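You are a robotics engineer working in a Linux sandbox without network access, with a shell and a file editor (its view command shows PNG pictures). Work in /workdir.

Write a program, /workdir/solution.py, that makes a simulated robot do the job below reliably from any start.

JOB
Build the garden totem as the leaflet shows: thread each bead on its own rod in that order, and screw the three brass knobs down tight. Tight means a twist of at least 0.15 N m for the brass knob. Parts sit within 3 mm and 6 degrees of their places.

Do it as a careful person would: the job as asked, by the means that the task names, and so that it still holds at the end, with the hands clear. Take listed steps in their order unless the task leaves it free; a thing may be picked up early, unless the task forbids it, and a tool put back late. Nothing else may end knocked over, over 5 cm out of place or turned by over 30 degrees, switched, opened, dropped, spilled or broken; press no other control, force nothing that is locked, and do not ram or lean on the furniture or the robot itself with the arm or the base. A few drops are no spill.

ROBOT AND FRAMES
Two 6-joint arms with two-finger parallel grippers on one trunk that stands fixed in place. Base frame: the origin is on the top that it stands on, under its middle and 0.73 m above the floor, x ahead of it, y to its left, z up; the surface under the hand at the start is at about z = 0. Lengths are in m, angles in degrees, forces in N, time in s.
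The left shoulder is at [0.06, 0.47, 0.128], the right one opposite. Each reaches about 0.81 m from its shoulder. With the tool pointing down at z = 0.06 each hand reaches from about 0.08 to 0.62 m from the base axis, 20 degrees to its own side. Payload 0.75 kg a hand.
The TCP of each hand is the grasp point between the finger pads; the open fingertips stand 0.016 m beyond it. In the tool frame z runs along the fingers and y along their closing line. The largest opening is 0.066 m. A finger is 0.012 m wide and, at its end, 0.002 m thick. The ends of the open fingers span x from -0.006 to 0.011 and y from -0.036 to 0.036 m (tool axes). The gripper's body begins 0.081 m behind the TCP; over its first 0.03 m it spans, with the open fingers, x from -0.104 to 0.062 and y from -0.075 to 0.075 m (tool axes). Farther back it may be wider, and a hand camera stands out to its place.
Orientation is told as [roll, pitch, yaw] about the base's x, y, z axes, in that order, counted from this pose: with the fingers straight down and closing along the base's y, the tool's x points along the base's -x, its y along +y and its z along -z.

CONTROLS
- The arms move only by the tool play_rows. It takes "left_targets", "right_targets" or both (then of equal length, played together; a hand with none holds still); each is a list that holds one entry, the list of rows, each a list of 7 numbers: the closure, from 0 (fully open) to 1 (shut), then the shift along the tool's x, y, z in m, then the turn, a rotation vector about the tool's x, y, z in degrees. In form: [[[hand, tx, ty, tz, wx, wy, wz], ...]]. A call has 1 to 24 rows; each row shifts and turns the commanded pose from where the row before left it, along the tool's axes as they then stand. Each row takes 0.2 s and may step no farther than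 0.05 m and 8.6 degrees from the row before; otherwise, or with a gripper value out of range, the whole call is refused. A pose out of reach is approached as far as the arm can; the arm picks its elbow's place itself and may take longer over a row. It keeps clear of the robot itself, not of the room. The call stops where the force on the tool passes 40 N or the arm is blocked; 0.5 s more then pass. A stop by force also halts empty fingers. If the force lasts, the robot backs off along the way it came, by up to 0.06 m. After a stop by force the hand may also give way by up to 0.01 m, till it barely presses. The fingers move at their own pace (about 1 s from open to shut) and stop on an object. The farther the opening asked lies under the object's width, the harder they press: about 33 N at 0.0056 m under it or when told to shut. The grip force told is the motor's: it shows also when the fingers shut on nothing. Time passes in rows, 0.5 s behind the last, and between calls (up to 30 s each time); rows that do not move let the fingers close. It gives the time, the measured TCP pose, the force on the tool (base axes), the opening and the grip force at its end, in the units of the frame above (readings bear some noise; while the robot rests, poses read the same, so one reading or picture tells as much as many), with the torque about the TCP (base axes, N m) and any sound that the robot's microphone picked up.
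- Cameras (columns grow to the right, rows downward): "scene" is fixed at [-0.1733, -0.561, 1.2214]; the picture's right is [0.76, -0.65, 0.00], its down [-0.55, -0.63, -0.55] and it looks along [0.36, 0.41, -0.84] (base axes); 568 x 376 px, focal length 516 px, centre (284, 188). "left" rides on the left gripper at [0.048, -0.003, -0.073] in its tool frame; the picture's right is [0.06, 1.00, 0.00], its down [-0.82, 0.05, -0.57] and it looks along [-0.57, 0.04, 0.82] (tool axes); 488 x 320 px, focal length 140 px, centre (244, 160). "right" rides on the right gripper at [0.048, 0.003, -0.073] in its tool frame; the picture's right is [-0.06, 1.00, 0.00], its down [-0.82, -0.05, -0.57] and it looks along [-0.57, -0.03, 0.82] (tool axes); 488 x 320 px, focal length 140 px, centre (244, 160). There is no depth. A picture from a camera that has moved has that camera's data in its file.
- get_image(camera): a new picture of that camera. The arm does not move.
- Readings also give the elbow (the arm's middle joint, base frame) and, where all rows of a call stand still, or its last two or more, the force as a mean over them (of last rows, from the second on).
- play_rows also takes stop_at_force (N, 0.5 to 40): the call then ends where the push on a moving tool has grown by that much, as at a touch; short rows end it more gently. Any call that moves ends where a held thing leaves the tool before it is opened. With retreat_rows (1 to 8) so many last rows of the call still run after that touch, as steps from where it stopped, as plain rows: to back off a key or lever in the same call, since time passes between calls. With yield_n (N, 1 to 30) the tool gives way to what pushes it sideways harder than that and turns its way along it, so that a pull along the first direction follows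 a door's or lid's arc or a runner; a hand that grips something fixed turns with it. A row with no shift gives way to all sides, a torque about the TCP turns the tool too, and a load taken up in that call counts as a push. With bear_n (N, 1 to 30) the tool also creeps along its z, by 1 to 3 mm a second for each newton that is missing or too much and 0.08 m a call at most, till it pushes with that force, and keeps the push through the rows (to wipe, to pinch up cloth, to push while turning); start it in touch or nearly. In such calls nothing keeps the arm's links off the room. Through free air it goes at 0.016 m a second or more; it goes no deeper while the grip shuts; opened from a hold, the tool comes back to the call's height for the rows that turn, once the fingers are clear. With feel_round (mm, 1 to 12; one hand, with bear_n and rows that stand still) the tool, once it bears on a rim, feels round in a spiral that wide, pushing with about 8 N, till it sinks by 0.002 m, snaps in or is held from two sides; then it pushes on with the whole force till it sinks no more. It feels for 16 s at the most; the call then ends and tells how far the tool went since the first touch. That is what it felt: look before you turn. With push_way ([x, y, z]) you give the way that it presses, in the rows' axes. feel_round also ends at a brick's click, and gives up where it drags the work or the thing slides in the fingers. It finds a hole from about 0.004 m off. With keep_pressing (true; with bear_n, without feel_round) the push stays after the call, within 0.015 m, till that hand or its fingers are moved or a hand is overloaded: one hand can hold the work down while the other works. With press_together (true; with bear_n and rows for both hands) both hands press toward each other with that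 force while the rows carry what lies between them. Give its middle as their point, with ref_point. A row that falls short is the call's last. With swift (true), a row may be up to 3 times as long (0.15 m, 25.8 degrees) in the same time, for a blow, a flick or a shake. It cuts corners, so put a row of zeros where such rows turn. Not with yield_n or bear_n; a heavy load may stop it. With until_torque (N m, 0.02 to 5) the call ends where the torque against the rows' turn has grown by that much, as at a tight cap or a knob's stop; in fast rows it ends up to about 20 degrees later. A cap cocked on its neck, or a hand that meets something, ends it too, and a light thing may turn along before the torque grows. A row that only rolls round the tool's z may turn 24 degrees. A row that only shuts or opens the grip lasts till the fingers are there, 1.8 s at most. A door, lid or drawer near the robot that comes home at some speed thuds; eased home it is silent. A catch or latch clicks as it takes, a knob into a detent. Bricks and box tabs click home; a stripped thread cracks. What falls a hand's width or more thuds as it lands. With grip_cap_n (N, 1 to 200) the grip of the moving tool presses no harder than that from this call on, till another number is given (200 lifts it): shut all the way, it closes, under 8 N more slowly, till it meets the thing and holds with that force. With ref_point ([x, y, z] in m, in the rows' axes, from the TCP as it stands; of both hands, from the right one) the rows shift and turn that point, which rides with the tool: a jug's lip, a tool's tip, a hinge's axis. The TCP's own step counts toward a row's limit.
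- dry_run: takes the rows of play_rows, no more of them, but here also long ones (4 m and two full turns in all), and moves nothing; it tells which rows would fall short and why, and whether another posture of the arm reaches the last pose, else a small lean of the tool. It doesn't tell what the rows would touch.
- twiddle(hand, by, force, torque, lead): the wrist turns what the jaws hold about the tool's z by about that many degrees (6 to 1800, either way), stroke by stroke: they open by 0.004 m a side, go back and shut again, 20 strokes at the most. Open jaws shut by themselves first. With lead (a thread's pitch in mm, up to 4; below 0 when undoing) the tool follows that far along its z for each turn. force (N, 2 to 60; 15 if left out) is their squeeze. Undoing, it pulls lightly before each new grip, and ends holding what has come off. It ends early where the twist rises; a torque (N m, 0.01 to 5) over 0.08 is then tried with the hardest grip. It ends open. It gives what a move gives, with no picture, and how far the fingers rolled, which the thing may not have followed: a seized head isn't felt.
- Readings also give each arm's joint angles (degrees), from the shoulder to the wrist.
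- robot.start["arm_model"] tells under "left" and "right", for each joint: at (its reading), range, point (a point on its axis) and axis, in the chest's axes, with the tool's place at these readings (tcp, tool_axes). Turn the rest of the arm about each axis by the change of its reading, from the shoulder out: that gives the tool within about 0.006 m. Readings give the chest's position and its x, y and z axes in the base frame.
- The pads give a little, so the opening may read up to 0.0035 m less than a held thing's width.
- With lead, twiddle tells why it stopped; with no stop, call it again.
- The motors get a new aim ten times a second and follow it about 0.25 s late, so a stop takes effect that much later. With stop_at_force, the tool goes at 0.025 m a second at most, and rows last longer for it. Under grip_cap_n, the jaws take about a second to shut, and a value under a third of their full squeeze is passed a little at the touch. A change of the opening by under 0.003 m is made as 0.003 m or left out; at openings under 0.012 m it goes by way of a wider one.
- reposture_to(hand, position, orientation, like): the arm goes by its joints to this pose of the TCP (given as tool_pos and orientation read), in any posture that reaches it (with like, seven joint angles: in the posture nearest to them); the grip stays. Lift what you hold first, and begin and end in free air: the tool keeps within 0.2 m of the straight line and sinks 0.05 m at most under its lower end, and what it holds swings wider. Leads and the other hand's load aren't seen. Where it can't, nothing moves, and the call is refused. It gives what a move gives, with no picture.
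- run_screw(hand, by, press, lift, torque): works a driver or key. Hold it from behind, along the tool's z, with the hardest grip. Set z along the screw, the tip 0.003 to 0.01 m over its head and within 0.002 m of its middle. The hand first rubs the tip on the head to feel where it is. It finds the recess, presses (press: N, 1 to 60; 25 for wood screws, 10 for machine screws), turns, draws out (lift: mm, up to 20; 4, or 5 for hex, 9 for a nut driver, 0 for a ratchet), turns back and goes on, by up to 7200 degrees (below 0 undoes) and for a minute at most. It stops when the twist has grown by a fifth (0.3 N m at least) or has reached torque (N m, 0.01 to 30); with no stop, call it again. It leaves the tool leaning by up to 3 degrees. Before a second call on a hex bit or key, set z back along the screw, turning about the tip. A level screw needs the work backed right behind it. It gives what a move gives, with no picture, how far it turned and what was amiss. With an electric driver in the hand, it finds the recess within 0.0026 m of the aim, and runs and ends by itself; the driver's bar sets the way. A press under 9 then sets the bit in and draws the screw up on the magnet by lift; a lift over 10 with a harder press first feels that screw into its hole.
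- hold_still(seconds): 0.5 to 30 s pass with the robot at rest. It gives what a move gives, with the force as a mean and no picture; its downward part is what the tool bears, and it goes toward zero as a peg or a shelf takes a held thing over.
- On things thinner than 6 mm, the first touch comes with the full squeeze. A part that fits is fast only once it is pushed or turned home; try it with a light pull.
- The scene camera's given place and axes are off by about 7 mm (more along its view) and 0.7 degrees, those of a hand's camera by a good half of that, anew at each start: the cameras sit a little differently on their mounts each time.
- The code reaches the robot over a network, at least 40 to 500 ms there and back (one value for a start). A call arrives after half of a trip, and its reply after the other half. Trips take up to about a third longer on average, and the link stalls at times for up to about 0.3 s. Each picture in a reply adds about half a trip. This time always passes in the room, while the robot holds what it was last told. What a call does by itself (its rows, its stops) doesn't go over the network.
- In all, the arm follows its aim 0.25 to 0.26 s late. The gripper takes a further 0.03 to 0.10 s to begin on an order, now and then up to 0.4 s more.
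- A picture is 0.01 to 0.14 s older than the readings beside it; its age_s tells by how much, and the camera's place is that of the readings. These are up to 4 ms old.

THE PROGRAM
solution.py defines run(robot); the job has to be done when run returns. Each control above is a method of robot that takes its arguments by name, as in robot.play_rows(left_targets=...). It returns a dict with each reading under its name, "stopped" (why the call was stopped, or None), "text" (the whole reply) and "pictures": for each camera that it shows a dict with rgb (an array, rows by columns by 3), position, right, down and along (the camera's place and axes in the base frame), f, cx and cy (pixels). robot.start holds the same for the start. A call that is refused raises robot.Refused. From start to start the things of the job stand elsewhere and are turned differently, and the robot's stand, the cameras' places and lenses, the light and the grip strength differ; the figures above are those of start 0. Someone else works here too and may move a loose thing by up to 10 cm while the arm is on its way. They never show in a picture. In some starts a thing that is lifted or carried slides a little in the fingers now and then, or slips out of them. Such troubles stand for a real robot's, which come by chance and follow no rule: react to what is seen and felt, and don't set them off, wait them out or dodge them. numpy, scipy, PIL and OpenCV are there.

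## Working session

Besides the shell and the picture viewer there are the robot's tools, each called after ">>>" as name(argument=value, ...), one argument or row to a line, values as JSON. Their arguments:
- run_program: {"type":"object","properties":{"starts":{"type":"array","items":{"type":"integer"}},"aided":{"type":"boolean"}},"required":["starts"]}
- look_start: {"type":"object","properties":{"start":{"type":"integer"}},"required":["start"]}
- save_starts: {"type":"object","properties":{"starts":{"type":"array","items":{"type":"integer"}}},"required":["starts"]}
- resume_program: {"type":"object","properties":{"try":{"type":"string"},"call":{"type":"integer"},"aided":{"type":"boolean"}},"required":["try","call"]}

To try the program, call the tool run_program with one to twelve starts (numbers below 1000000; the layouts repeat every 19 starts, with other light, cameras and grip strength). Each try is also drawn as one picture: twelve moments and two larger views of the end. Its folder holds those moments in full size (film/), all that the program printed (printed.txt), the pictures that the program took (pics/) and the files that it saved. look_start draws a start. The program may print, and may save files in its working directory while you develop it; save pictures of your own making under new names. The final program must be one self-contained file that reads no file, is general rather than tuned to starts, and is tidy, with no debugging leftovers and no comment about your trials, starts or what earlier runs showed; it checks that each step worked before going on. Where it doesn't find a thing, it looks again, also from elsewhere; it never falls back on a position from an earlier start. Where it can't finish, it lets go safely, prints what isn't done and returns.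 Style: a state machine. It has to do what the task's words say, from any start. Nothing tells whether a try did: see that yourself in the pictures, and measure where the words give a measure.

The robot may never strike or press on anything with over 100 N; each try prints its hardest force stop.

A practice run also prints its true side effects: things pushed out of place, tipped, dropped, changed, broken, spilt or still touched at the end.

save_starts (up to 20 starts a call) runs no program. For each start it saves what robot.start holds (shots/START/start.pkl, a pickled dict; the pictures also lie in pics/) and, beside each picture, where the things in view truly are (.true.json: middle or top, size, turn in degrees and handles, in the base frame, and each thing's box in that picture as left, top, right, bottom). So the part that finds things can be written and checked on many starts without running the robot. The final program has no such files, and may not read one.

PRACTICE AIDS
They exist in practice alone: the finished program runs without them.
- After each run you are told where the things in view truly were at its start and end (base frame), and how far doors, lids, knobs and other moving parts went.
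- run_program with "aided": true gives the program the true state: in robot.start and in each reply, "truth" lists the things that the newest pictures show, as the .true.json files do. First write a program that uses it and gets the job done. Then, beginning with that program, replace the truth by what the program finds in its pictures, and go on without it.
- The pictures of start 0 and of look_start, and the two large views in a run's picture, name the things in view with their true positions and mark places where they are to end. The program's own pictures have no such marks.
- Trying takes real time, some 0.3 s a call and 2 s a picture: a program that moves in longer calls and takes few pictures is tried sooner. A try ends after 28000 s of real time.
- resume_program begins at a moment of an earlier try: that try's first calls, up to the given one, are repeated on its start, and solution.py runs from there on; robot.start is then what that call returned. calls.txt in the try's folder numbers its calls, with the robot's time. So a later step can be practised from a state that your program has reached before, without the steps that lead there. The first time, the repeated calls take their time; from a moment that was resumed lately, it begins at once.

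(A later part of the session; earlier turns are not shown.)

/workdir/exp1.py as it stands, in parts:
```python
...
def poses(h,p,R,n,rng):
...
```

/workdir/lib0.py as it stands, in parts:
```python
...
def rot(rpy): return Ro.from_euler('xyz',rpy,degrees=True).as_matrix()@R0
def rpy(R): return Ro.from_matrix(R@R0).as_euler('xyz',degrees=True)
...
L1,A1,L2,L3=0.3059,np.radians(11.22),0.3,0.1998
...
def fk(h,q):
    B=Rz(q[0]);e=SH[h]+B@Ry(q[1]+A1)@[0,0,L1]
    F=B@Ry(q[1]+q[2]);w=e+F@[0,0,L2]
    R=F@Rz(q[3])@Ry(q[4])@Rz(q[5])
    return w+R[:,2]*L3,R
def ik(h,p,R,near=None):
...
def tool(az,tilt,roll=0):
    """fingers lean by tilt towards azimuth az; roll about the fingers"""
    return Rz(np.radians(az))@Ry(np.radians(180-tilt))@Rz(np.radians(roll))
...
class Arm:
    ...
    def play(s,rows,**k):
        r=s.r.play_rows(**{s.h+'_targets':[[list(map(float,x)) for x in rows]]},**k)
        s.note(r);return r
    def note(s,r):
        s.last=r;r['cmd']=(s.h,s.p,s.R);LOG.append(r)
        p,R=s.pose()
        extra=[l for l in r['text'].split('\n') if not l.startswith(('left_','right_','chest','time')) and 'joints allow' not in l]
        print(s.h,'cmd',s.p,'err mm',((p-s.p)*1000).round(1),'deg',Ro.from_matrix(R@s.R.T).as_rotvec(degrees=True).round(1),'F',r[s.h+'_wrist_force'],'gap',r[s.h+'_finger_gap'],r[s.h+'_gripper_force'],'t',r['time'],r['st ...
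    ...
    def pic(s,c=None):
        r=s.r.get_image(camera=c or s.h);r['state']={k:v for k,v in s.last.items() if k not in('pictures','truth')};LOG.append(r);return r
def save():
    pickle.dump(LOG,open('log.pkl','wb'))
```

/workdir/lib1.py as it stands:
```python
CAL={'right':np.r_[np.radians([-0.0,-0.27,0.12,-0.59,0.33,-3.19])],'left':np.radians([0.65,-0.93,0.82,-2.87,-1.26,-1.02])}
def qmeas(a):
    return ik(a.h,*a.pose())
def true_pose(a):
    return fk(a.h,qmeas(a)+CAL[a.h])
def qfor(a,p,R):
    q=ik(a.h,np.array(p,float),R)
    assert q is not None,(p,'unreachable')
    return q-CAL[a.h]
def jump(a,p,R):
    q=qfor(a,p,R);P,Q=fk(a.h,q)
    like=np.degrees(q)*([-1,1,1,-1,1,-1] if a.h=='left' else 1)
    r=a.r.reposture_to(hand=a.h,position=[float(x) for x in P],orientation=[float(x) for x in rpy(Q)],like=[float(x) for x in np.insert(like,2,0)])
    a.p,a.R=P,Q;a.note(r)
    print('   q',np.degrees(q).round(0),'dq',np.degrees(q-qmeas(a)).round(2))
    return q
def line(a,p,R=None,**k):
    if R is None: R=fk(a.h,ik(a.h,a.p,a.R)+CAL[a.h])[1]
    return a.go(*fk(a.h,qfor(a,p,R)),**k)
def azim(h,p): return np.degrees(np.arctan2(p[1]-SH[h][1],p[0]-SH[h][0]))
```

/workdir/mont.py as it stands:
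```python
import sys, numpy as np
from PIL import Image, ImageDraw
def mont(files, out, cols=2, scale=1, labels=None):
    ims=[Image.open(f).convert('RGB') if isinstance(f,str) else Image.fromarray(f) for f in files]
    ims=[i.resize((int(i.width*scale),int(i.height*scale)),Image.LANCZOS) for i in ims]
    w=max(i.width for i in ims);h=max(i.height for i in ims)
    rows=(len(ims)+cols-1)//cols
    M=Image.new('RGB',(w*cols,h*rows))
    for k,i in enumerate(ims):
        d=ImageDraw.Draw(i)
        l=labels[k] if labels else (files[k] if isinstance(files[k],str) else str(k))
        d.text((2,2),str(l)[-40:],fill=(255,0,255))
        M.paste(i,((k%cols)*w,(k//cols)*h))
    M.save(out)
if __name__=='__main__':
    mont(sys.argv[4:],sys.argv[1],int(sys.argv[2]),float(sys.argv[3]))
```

View /workdir/v/a.png

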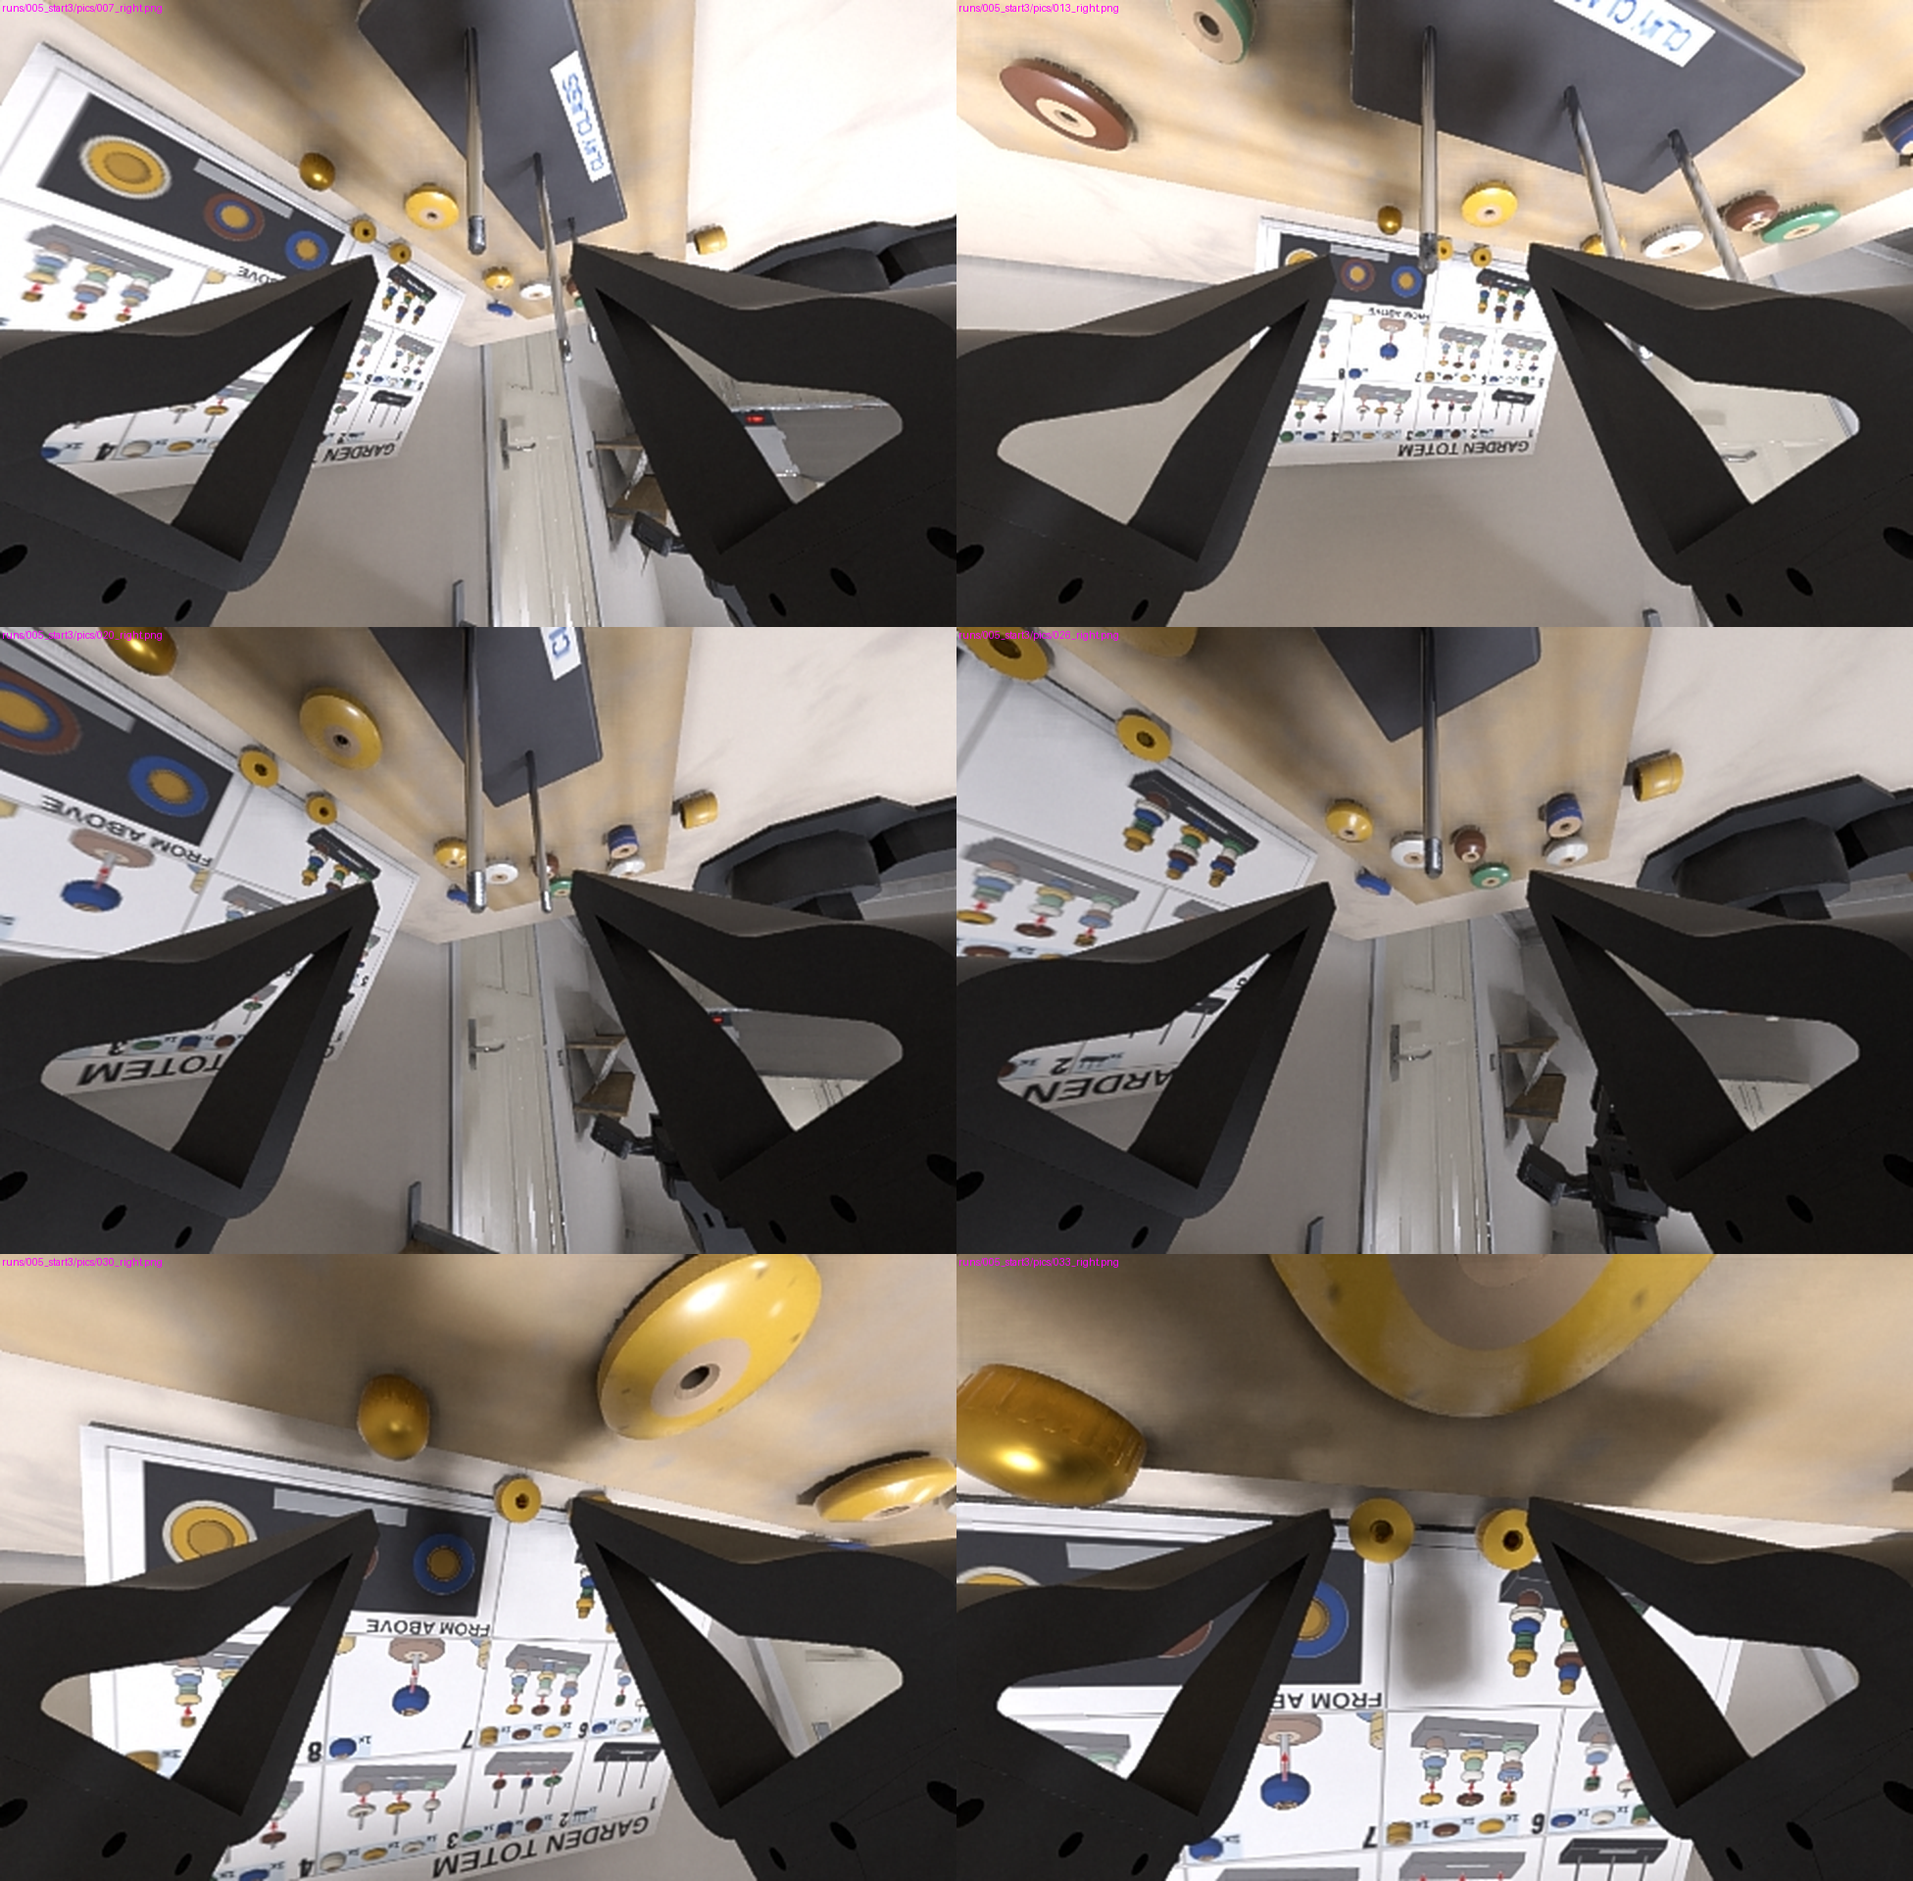

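View /workdir/v/b.png

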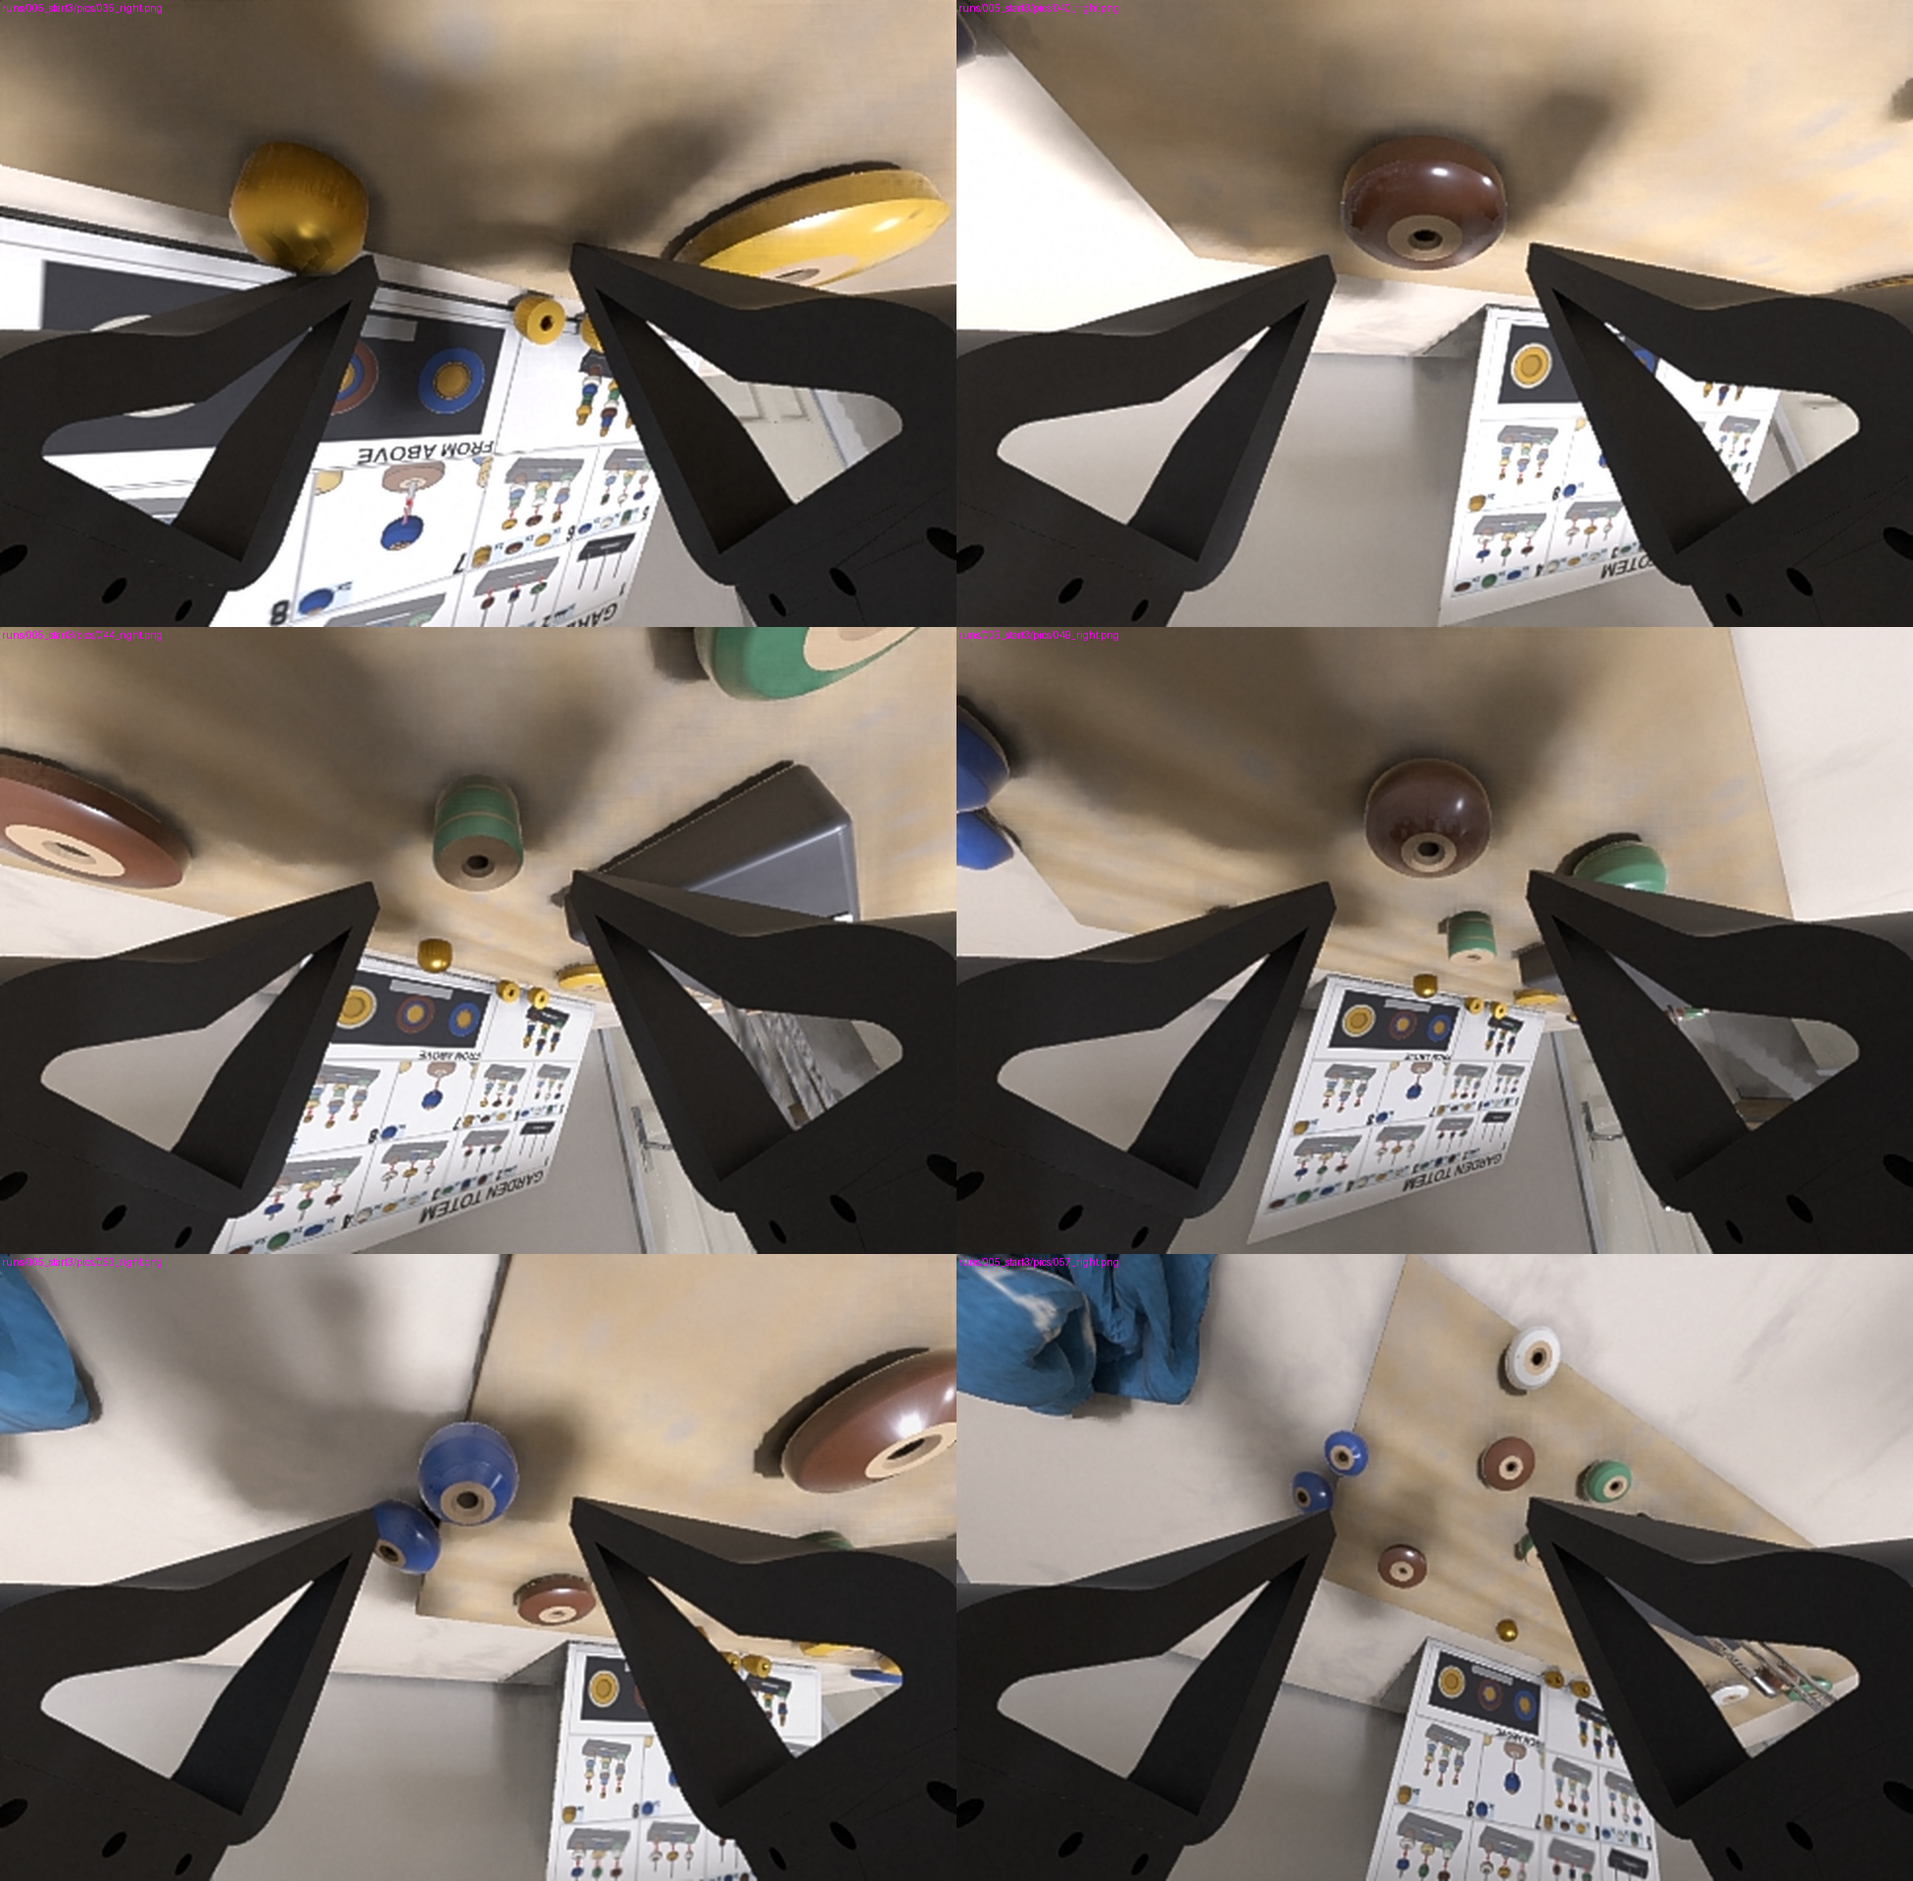

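```bash
cd /workdir; cat > lib2.py <<'E'
BAND=np.radians([0.2,0.85,0.6,0.2,0.3,0.3])
def bias(q):
    r=L1*np.sin(q[1]+A1)*0.75+0.45*L2*np.sin(q[1]+q[2])
    return np.radians([0,-1.0,-0.2,0,-0.2,0])
def cmdq(a): return ik(a.h,a.p,a.R)
def glide(a,qs,hold=1,**k):
    """follow read-space joint path with friction feed-forward"""
    prev=qmeas(a);s=np.zeros(6);poses=[]
    for q in qs:
        d=q-prev;s=np.where(abs(d)>np.radians(0.02),np.sign(d),s);prev=q
        poses.append(fk(a.h,q+a.bias+BAND*s))
    poses+=[poses[-1]]*hold
    r=a.run(poses,**k);a.s=s
    return r
def settle(a,q,tol=0.0005,n=4):
    for i in range(n):
        qm=qmeas(a);e=q-qm
        pe=fk(a.h,q)[0]-fk(a.h,qm)[0]
        print('   settle',i,np.degrees(e).round(2),(pe*1000).round(1))
        if np.linalg.norm(pe)<tol and abs(e).max()<np.radians(0.4): break
        c=cmdq(a)
        lag=c-qm
        move=abs(e)>np.radians(0.03)
        want=a.bias+BAND*np.sign(e)
        lag2=np.where(np.sign(e)==a.s,np.where(np.sign(e)>0,np.maximum(lag,want),np.minimum(lag,want)),want)
        c=np.where(move,q+lag2,q+a.bias)
        a.s=np.where(move,np.sign(e),0)
        P=fk(a.h,c);a.run([P,P])
def tline(a,p,R=None,step=0.02,**k):
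    p0,Rs=true_pose(a);p=np.array(p,float);R=Rs if R is None else R
    w=Ro.from_matrix(Rs.T@R).as_rotvec()
    n=int(max(1,np.ceil(np.linalg.norm(p-p0)/step),np.ceil(np.linalg.norm(w)/0.08)))
    qs=[qfor(a,p0+(p-p0)*i/n,Rs@Ro.from_rotvec(w*i/n).as_matrix()) for i in range(1,n+1)]
    r=glide(a,qs,**k)
    print('   tline err',((true_pose(a)[0]-p)*1000).round(1),np.degrees(qs[-1]-qmeas(a)).round(2))
    return qs[-1]
def tjump(a,p,R):
    q=qfor(a,p,R);s=np.sign(q-qmeas(a));c=q+a.bias+BAND*s
    P,Q=fk(a.h,c)
    like=np.degrees(c)*([-1,1,1,-1,1,-1] if a.h=='left' else 1)
    r=a.r.reposture_to(hand=a.h,position=[float(x) for x in P],orientation=[float(x) for x in rpy(Q)],like=[float(x) for x in np.insert(like,2,0)])
    a.p,a.R=P,Q;a.note(r);a.s=s
    return q
def grip(a,g,**k):
    a.g=g;return a.play([[g,0,0,0,0,0,0]],**k)
def arms(robot):
    L=Arm(robot,'left');A=Arm(robot,'right')
    L.bias=np.radians([0,-0.5,-0.2,0,-0.2,0]);A.bias=np.radians([0,-1.1,-0.25,0,-0.25,0])
    return L,A
E
cat > exp3.py <<'E'
def run(robot):
    L,A=arms(robot)
    tjump(L,[0.25,0.42,0.26],rot([0,0,0]))
    tjump(A,[0.30,-0.2,0.28],tool(40,30))
    P=np.array([0.36,-0.10,0.27])
    R=tool(0,40);mid=P-R[:,2]*0.06
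    tjump(A,P,R)
    Q=tool(-90,75);c=mid+np.array([0,0.2,0.02])
    tjump(L,c-Q@[0.048,0,-0.073],Q);L.pic()
    tjump(A,P,tool(0,40,-90));L.pic()
    grip(A,0.6);L.pic();grip(A,0)
    tjump(A,P,tool(0,40,90));L.pic()
    tjump(A,P,R)
    c=P+np.array([-0.02,0.15,0.035])
    tjump(L,c-Q@[0.048,0,-0.073],Q);L.pic()
    tjump(L,[0.25,0.42,0.26],rot([0,0,0]))
    # barrel on the right rod
    for B,hh,rod,off in [([0.341,-0.165,0.025],0.013,[0.311,-0.065,0.169],0),([0.426,-0.275,0.0205],0.0085,[0.311,0.015,0.191],0)]:
        B=np.array(B);rod=np.array(rod)
        R=tool(azim('right',B)-25,35);T=B-R[:,2]*(0.008 if hh>0.01 else 0.012)
        tjump(A,T+[0,-0.03,0.2],R)
        tjump(A,T+[0,0,0.06],R)
        q=tline(A,T+[0,0,0.03],R);settle(A,q);A.pic()
        q=tline(A,T,R,step=0.01);settle(A,q);A.pic()
        grip(A,1,grip_cap_n=15);A.pic()
        tline(A,T+[0,0,0.05],R);A.pic()
        tjump(A,T+[0,-0.02,0.23],R)
        R2=tool(45,35);o=R2@R.T@(T-B)
        tjump(A,rod+o+[0,0,hh+0.035],R2)
        q=tline(A,rod+o+[0,0,hh+0.008],R2,step=0.01);settle(A,q);A.pic()
        tline(A,rod+o+[0,0,hh-0.012],R2,step=0.003);A.pic()
        if true_pose(A)[0][2]<rod[2]+o[2]+hh-0.008:
            tline(A,rod+o+[0,0,-0.04],R2,step=0.005);A.pic()
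            grip(A,0.2);A.pic();grip(A,0)
        tline(A,rod+o+[0,0,0.06],R2)
    save()
E
cat lib0.py lib1.py lib2.py exp3.py > solution.py
```

```text
(no output)
```

>>> run_program(
  starts=[3],
  aided=true,
)

```text
start 3: the program crashed; ended at 8 s after 6 calls; force stops 0; side effects: none; picture: runs/006_start3/film.png
truly, at the start (base frame, m): totem base middle [0.31, 0.015, 0.101], turned -90.0 degrees; disc bead middle [0.35, 0.349, 0.021], turned 90.0 degrees; round bead middle [0.222, -0.265, 0.026], turned 70.0 degrees; tapered bead middle [0.287, -0.238, 0.024], turned 175.0 degrees; disc bead middle [0.506, 0.302, 0.015], turned -99.0 degrees; barrel bead middle [0.187, 0.27, 0.015], turned 90.0 degrees; barrel bead middle [0.26, 0.267, 0.025], turned 90.0 degrees; disc bead middle [0.423, 0.027, 0.021], turned -132.0 degrees; round bead middle [0.26, -0.155, 0.026], turned 90.0 degrees; tapered bead middle [0.259, 0.333, 0.024], turned 46.0 degrees; disc bead middle [0.426, -0.275, 0.021], turned 57.0 degrees; round bead middle [0.34, -0.361, 0.026], turned 179.0 degrees; round bead middle [0.35, 0.267, 0.026], turned 90.0 degrees; disc bead middle [0.412, 0.256, 0.021], turned 0.0 degrees; tapered bead middle [0.395, -0.382, 0.014], turned 2.0 degrees; barrel bead middle [0.341, -0.165, 0.025], turned -146.0 degrees
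truly, at the end (base frame, m): totem base middle [0.31, 0.015, 0.101], turned -90.0 degrees; disc bead middle [0.35, 0.349, 0.021], turned 90.0 degrees; round bead middle [0.222, -0.265, 0.026], turned 70.0 degrees; tapered bead middle [0.287, -0.238, 0.024], turned 175.0 degrees; disc bead middle [0.506, 0.302, 0.015], turned -99.0 degrees; barrel bead middle [0.187, 0.27, 0.015], turned 90.0 degrees; barrel bead middle [0.26, 0.267, 0.025], turned 90.0 degrees; disc bead middle [0.423, 0.027, 0.021], turned -132.0 degrees; round bead middle [0.26, -0.155, 0.026], turned 90.0 degrees; tapered bead middle [0.259, 0.333, 0.024], turned 46.0 degrees; disc bead middle [0.426, -0.275, 0.021], turned 57.0 degrees; round bead middle [0.35, 0.267, 0.026], turned 90.0 degrees; disc bead middle [0.412, 0.256, 0.021], turned 0.0 degrees; tapered bead middle [0.395, -0.382, 0.014], turned 2.0 degrees; barrel bead middle [0.341, -0.165, 0.025], turned -146.0 degrees; tapered bead middle [0.44, 0.185, 0.024], turned 90.0 degrees
left cmd [0.2479 0.4299 0.2639] err mm [ 4.  -2.2 -2.7] deg [-0.1  0.5 -0. ] F [2.5, -1.1, 1.8] gap 0.0659 0.0 t 1.4 None []
right cmd [ 0.2983 -0.202   0.2904] err mm [ 1.8  3.7 -9.5] deg [-1.4  1.6 -0. ] F [2.8, 3.5, 3.8] gap 0.0659 0.0 t 3.5 None []
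right cmd [ 0.359  -0.0954  0.2753] err mm [-1.  -1.5 -7.9] deg [-0.6  1.   0.1] F [-2.6, -6.3, -3.3] gap 0.0659 0.0 t 5.2 None []
left cmd [0.3185 0.0102 0.3575] err mm [ 0.4  2.4 -8.8] deg [1.2 0.5 0.1] F [-3.6, 3.6, -1.3] gap 0.0659 0.1 t 7.5 None []
Traceback (most recent call last):
  File "solution.py", line 143, in run
    tjump(A,P,tool(0,40,-90));L.pic()
    ~~~~~^^^^^^^^^^^^^^^^^^^^
  File "solution.py", line 125, in tjump
    r=a.r.reposture_to(hand=a.h,position=[float(x) for x in P],orientation=[float(x) for x in rpy(Q)],like=[float(x) for x in np.insert(like,2,0)])
Refused: it found no way there; nothing moved
```

```bash
cd /workdir; tail -n +14 runs/006*/printed.txt | sed -E 's/cmd \[[^]]*\] err mm \[[^]]*\] deg \[[^]]*\]//' | cut -c1-150; python3 mont.py v/a.png 2 2 $(ls runs/006*/pics/*left.png | sed -n 2,7p);  python3 mont.py v/b.png 4 1 $(ls runs/006*/pics/*right.png | sed -n 2,17p)
```

```text
    r=a.r.reposture_to(hand=a.h,position=[float(x) for x in P],orientation=[float(x) for x in rpy(Q)],like=[float(x) for x in np.insert(like,2,0)])
           ~~~~~~~~~~~~^^
Refused: it found no way there; nothing movedTraceback (most recent call last):
  File "/workdir/mont.py", line 16, in <module>
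    mont(sys.argv[4:],sys.argv[1],int(sys.argv[2]),float(sys.argv[3]))
    ~~~~^^^^^^^^^^^^^^^^^^^^^^^^^^^^^^^^^^^^^^^^^^^^^^^^^^^^^^^^^^^^^^
  File "/workdir/mont.py", line 6, in mont
    w=max(i.width for i in ims);h=max(i.height for i in ims)
ValueError: max() iterable argument is empty
```

View /workdir/v/b.png

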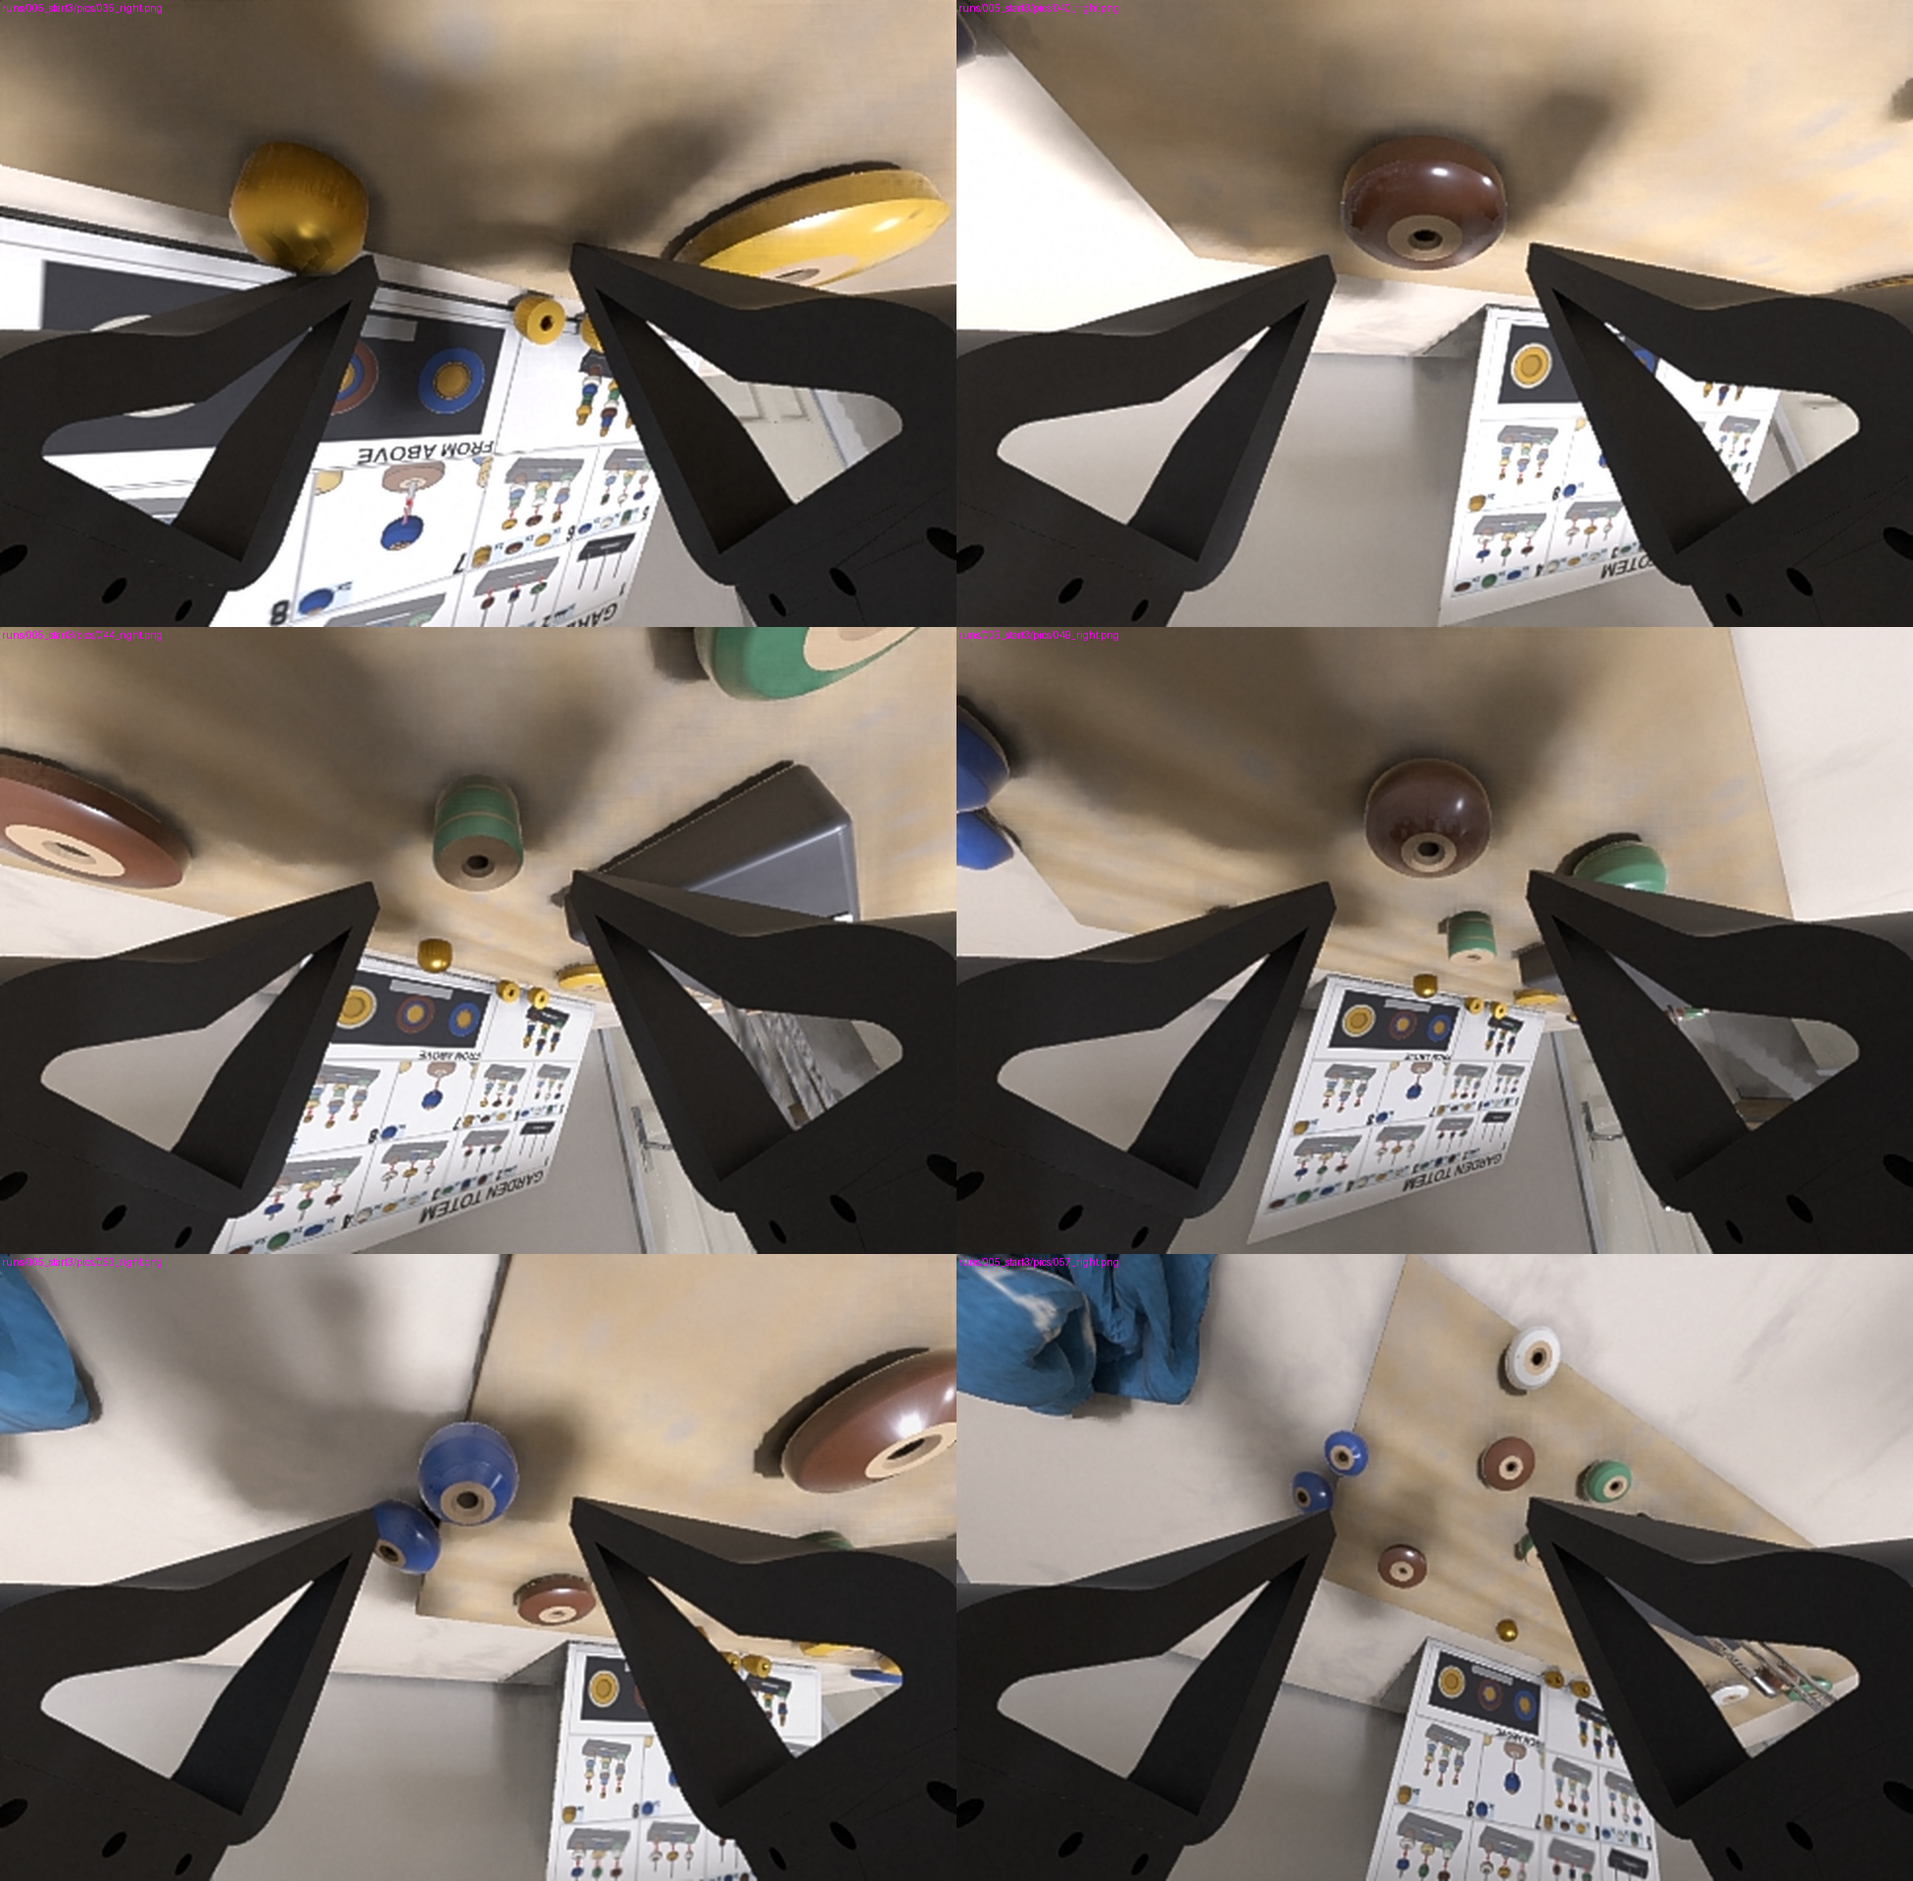

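```bash
cd /workdir; python3 - <<'E'
s=open('exp3.py').read()
s=s.replace("""    tjump(A,P,tool(0,40,-90));L.pic()
    grip(A,0.6);L.pic();grip(A,0)
    tjump(A,P,tool(0,40,90));L.pic()
    tjump(A,P,R)
    c=P+np.array([-0.02,0.15,0.035])
    tjump(L,c-Q@[0.048,0,-0.073],Q);L.pic()
""","""    c=mid+np.array([0,0.26,0.02])
    tjump(L,c-Q@[0.048,0,-0.073],Q)
    try:
        tjump(A,P,tool(0,40,90));L.pic()
        tjump(A,P,tool(0,40,-90));L.pic()
    except robot.Refused as e: print(e)
    tjump(A,P,R)
    c=P+np.array([0.0,0.17,0.035])
    try:
        tline(L,c-Q@[0.048,0,-0.073],Q);L.pic()
        c=P+np.array([0.0,0.27,0.035])
        tline(L,c-Q@[0.048,0,-0.073],Q)
    except robot.Refused as e: print(e)
""")
open('exp3.py','w').write(s)
E
cat lib0.py lib1.py lib2.py exp3.py > solution.py
```

```text
(no output)
```

>>> run_program(
  starts=[3],
  aided=true,
)

```text
start 3: the program ran to its end; ended at 104 s after 83 calls; force stops 0; side effects: none; picture: runs/007_start3/film.png
truly, at the start (base frame, m): totem base middle [0.31, 0.015, 0.101], turned -90.0 degrees; disc bead middle [0.35, 0.349, 0.021], turned 90.0 degrees; round bead middle [0.222, -0.265, 0.026], turned 70.0 degrees; tapered bead middle [0.287, -0.238, 0.024], turned 175.0 degrees; disc bead middle [0.506, 0.302, 0.015], turned -99.0 degrees; barrel bead middle [0.187, 0.27, 0.015], turned 90.0 degrees; barrel bead middle [0.26, 0.267, 0.025], turned 90.0 degrees; disc bead middle [0.423, 0.027, 0.021], turned -132.0 degrees; round bead middle [0.26, -0.155, 0.026], turned 90.0 degrees; tapered bead middle [0.259, 0.333, 0.024], turned 46.0 degrees; disc bead middle [0.426, -0.275, 0.021], turned 57.0 degrees; round bead middle [0.34, -0.361, 0.026], turned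 179.0 degrees; round bead middle [0.35, 0.267, 0.026], turned 90.0 degrees; disc bead middle [0.412, 0.256, 0.021], turned 0.0 degrees; tapered bead middle [0.395, -0.382, 0.014], turned 2.0 degrees; barrel bead middle [0.341, -0.165, 0.025], turned -146.0 degrees
truly, at the end (base frame, m): totem base middle [0.31, 0.015, 0.101], turned -90.0 degrees; disc bead middle [0.35, 0.349, 0.021], turned 90.0 degrees; round bead middle [0.222, -0.265, 0.026], turned 70.0 degrees; tapered bead middle [0.287, -0.238, 0.024], turned 175.0 degrees; disc bead middle [0.506, 0.302, 0.015], turned -99.0 degrees; barrel bead middle [0.187, 0.27, 0.015], turned 90.0 degrees; barrel bead middle [0.26, 0.267, 0.025], turned 90.0 degrees; disc bead middle [0.423, 0.027, 0.021], turned -132.0 degrees; round bead middle [0.26, -0.155, 0.026], turned 90.0 degrees; tapered bead middle [0.259, 0.333, 0.024], turned 46.0 degrees; disc bead middle [0.31, 0.015, 0.051], turned 99.0 degrees; round bead middle [0.35, 0.267, 0.026], turned 90.0 degrees; disc bead middle [0.412, 0.256, 0.021], turned 0.0 degrees; tapered bead middle [0.395, -0.382, 0.014], turned 2.0 degrees; barrel bead middle [0.311, -0.066, 0.055], turned -125.0 degrees; tapered bead middle [0.44, 0.185, 0.024], turned 90.0 degrees
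0. ] F [4.0, 2.0, 4.6] gap 0.0659 0.1 t 80.3 None []
right cmd [ 0.4151 -0.2767  0.0271] err mm [2.1 5.4 3.8] deg [ 1.  -0.8  0.2] F [3.5, 5.1, 7.0] gap 0.0515 12.7 t 82.5 None []
right cmd [ 0.4245 -0.2711  0.0976] err mm [ -6.   -3.5 -18.6] deg [-1.8  2.4 -0. ] F [-0.7, 0.6, -4.2] gap 0.0515 12.3 t 84.4 None []
   tline err [-0.6 -1.   0.1] [ 0.07  0.1   0.03 -0.51 -0.31  0.53]
right cmd [ 0.418  -0.2949  0.2784] err mm [  1.    2.1 -19.8] deg [-1.7  2.4  0.2] F [-0.1, 0.8, -3.5] gap 0.0515 12.5 t 86.2 None []
right cmd [0.304  0.0169 0.2521] err mm [ 0.3 -4.  -9.8] deg [-1.3  0.6 -0.5] F [-2.6, -5.8, -2.9] gap 0.0515 12.3 t 87.7 None []
right cmd [0.3054 0.0124 0.2168] err mm [-2.1  0.2 -2.8] deg [-0.5  0.6  0.1] F [-1.1, 0.7, 1.3] gap 0.0515 12.1 t 89.3 None []
   tline err [-1.9  0.2 -1.8] [-0.12 -0.02 -0.19 -0.26 -0.01 -0.11]
   settle 0 [-0.12 -0.02 -0.19 -0.26 -0.01 -0.11] [ 1.9 -0.2  1.8]
right cmd [0.3085 0.0126 0.233 ] err mm [ -1.8  -1.1 -17.7] deg [-1.8  1.3 -0.3] F [-1.2, -2.2, -1.4] gap 0.0515 12.4 t 90.4 None []
   settle 1 [ 0.16 -0.02 -0.05  0.1  -0.    0.04] [-1.5  0.9  0.5]
right cmd [0.3035 0.0151 0.2329] err mm [  1.6  -1.8 -16.8] deg [-2.   0.7 -0.2] F [0.8, 0.7, -0.1] gap 0.0515 12.5 t 91.5 None []
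   settle 2 [ 0.01 -0.05  0.09 -0.15  0.14 -0.24] [ 0.1 -0.9 -0.3]
right cmd [0.304  0.0081 0.2316] err mm [  0.3   3.3 -20.3] deg [-1.6  1.1  0. ] F [2.3, 5.6, 0.2] gap 0.0515 13.2 t 92.6 None []
   settle 3 [ 0.04 -0.02 -0.67 -0.22  0.32  0.3 ] [0.9 1.  4.5]
right cmd [0.3046 0.0126 0.2318] err mm [ -0.3  -1.6 -20.6] deg [-1.9  1.  -0.1] F [-1.8, -3.3, -2.7] gap 0.0515 13.4 t 93.8 None []
right cmd [0.3054 0.0123 0.1968] err mm [-1.8 -0.2 -4.4] deg [-0.6  0.5  0.1] F [-0.9, -0.4, 2.9] gap 0.0515 12.1 t 96.2 None []
   tline err [-1.6 -0.2 -3.4] [-0.07 -0.04 -0.47 -0.2   0.28 -0.05]
right cmd [0.3053 0.0122 0.1603] err mm [-1.5 -0.5 -2.6] deg [-0.3  0.3  0.1] F [-1.6, 0.4, 2.5] gap 0.0515 13.0 t 98.9 None []
   tline err [-1.4 -0.4 -1.6] [-0.06  0.15 -0.53 -0.09  0.45 -0.09]
right cmd [0.3053 0.0122 0.1603] err mm [-1.1 -0.4 -3.1] deg [-0.2  0.4  0.1] F [-0.1, 0.7, 2.1] gap 0.0526 0.1 t 100.7 None ['heard: thud']
right cmd [0.3053 0.0122 0.1603] err mm [-0.4 -1.5 -4.4] deg [-0.7  0.2  0.1] F [-1.3, -1.7, 0.3] gap 0.0659 0.1 t 102.1 None []
right cmd [0.3051 0.0141 0.2675] err mm [ -0.6  -0.9 -14.3] deg [-1.4  0.7  0.1] F [-1.8, -3.6, -3.3] gap 0.0659 0.1 t 104.2 None []
   tline err [-0.6  0.6 -6.1] [ 0.03 -0.34 -0.44 -0.33  0.22  0.31]
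```

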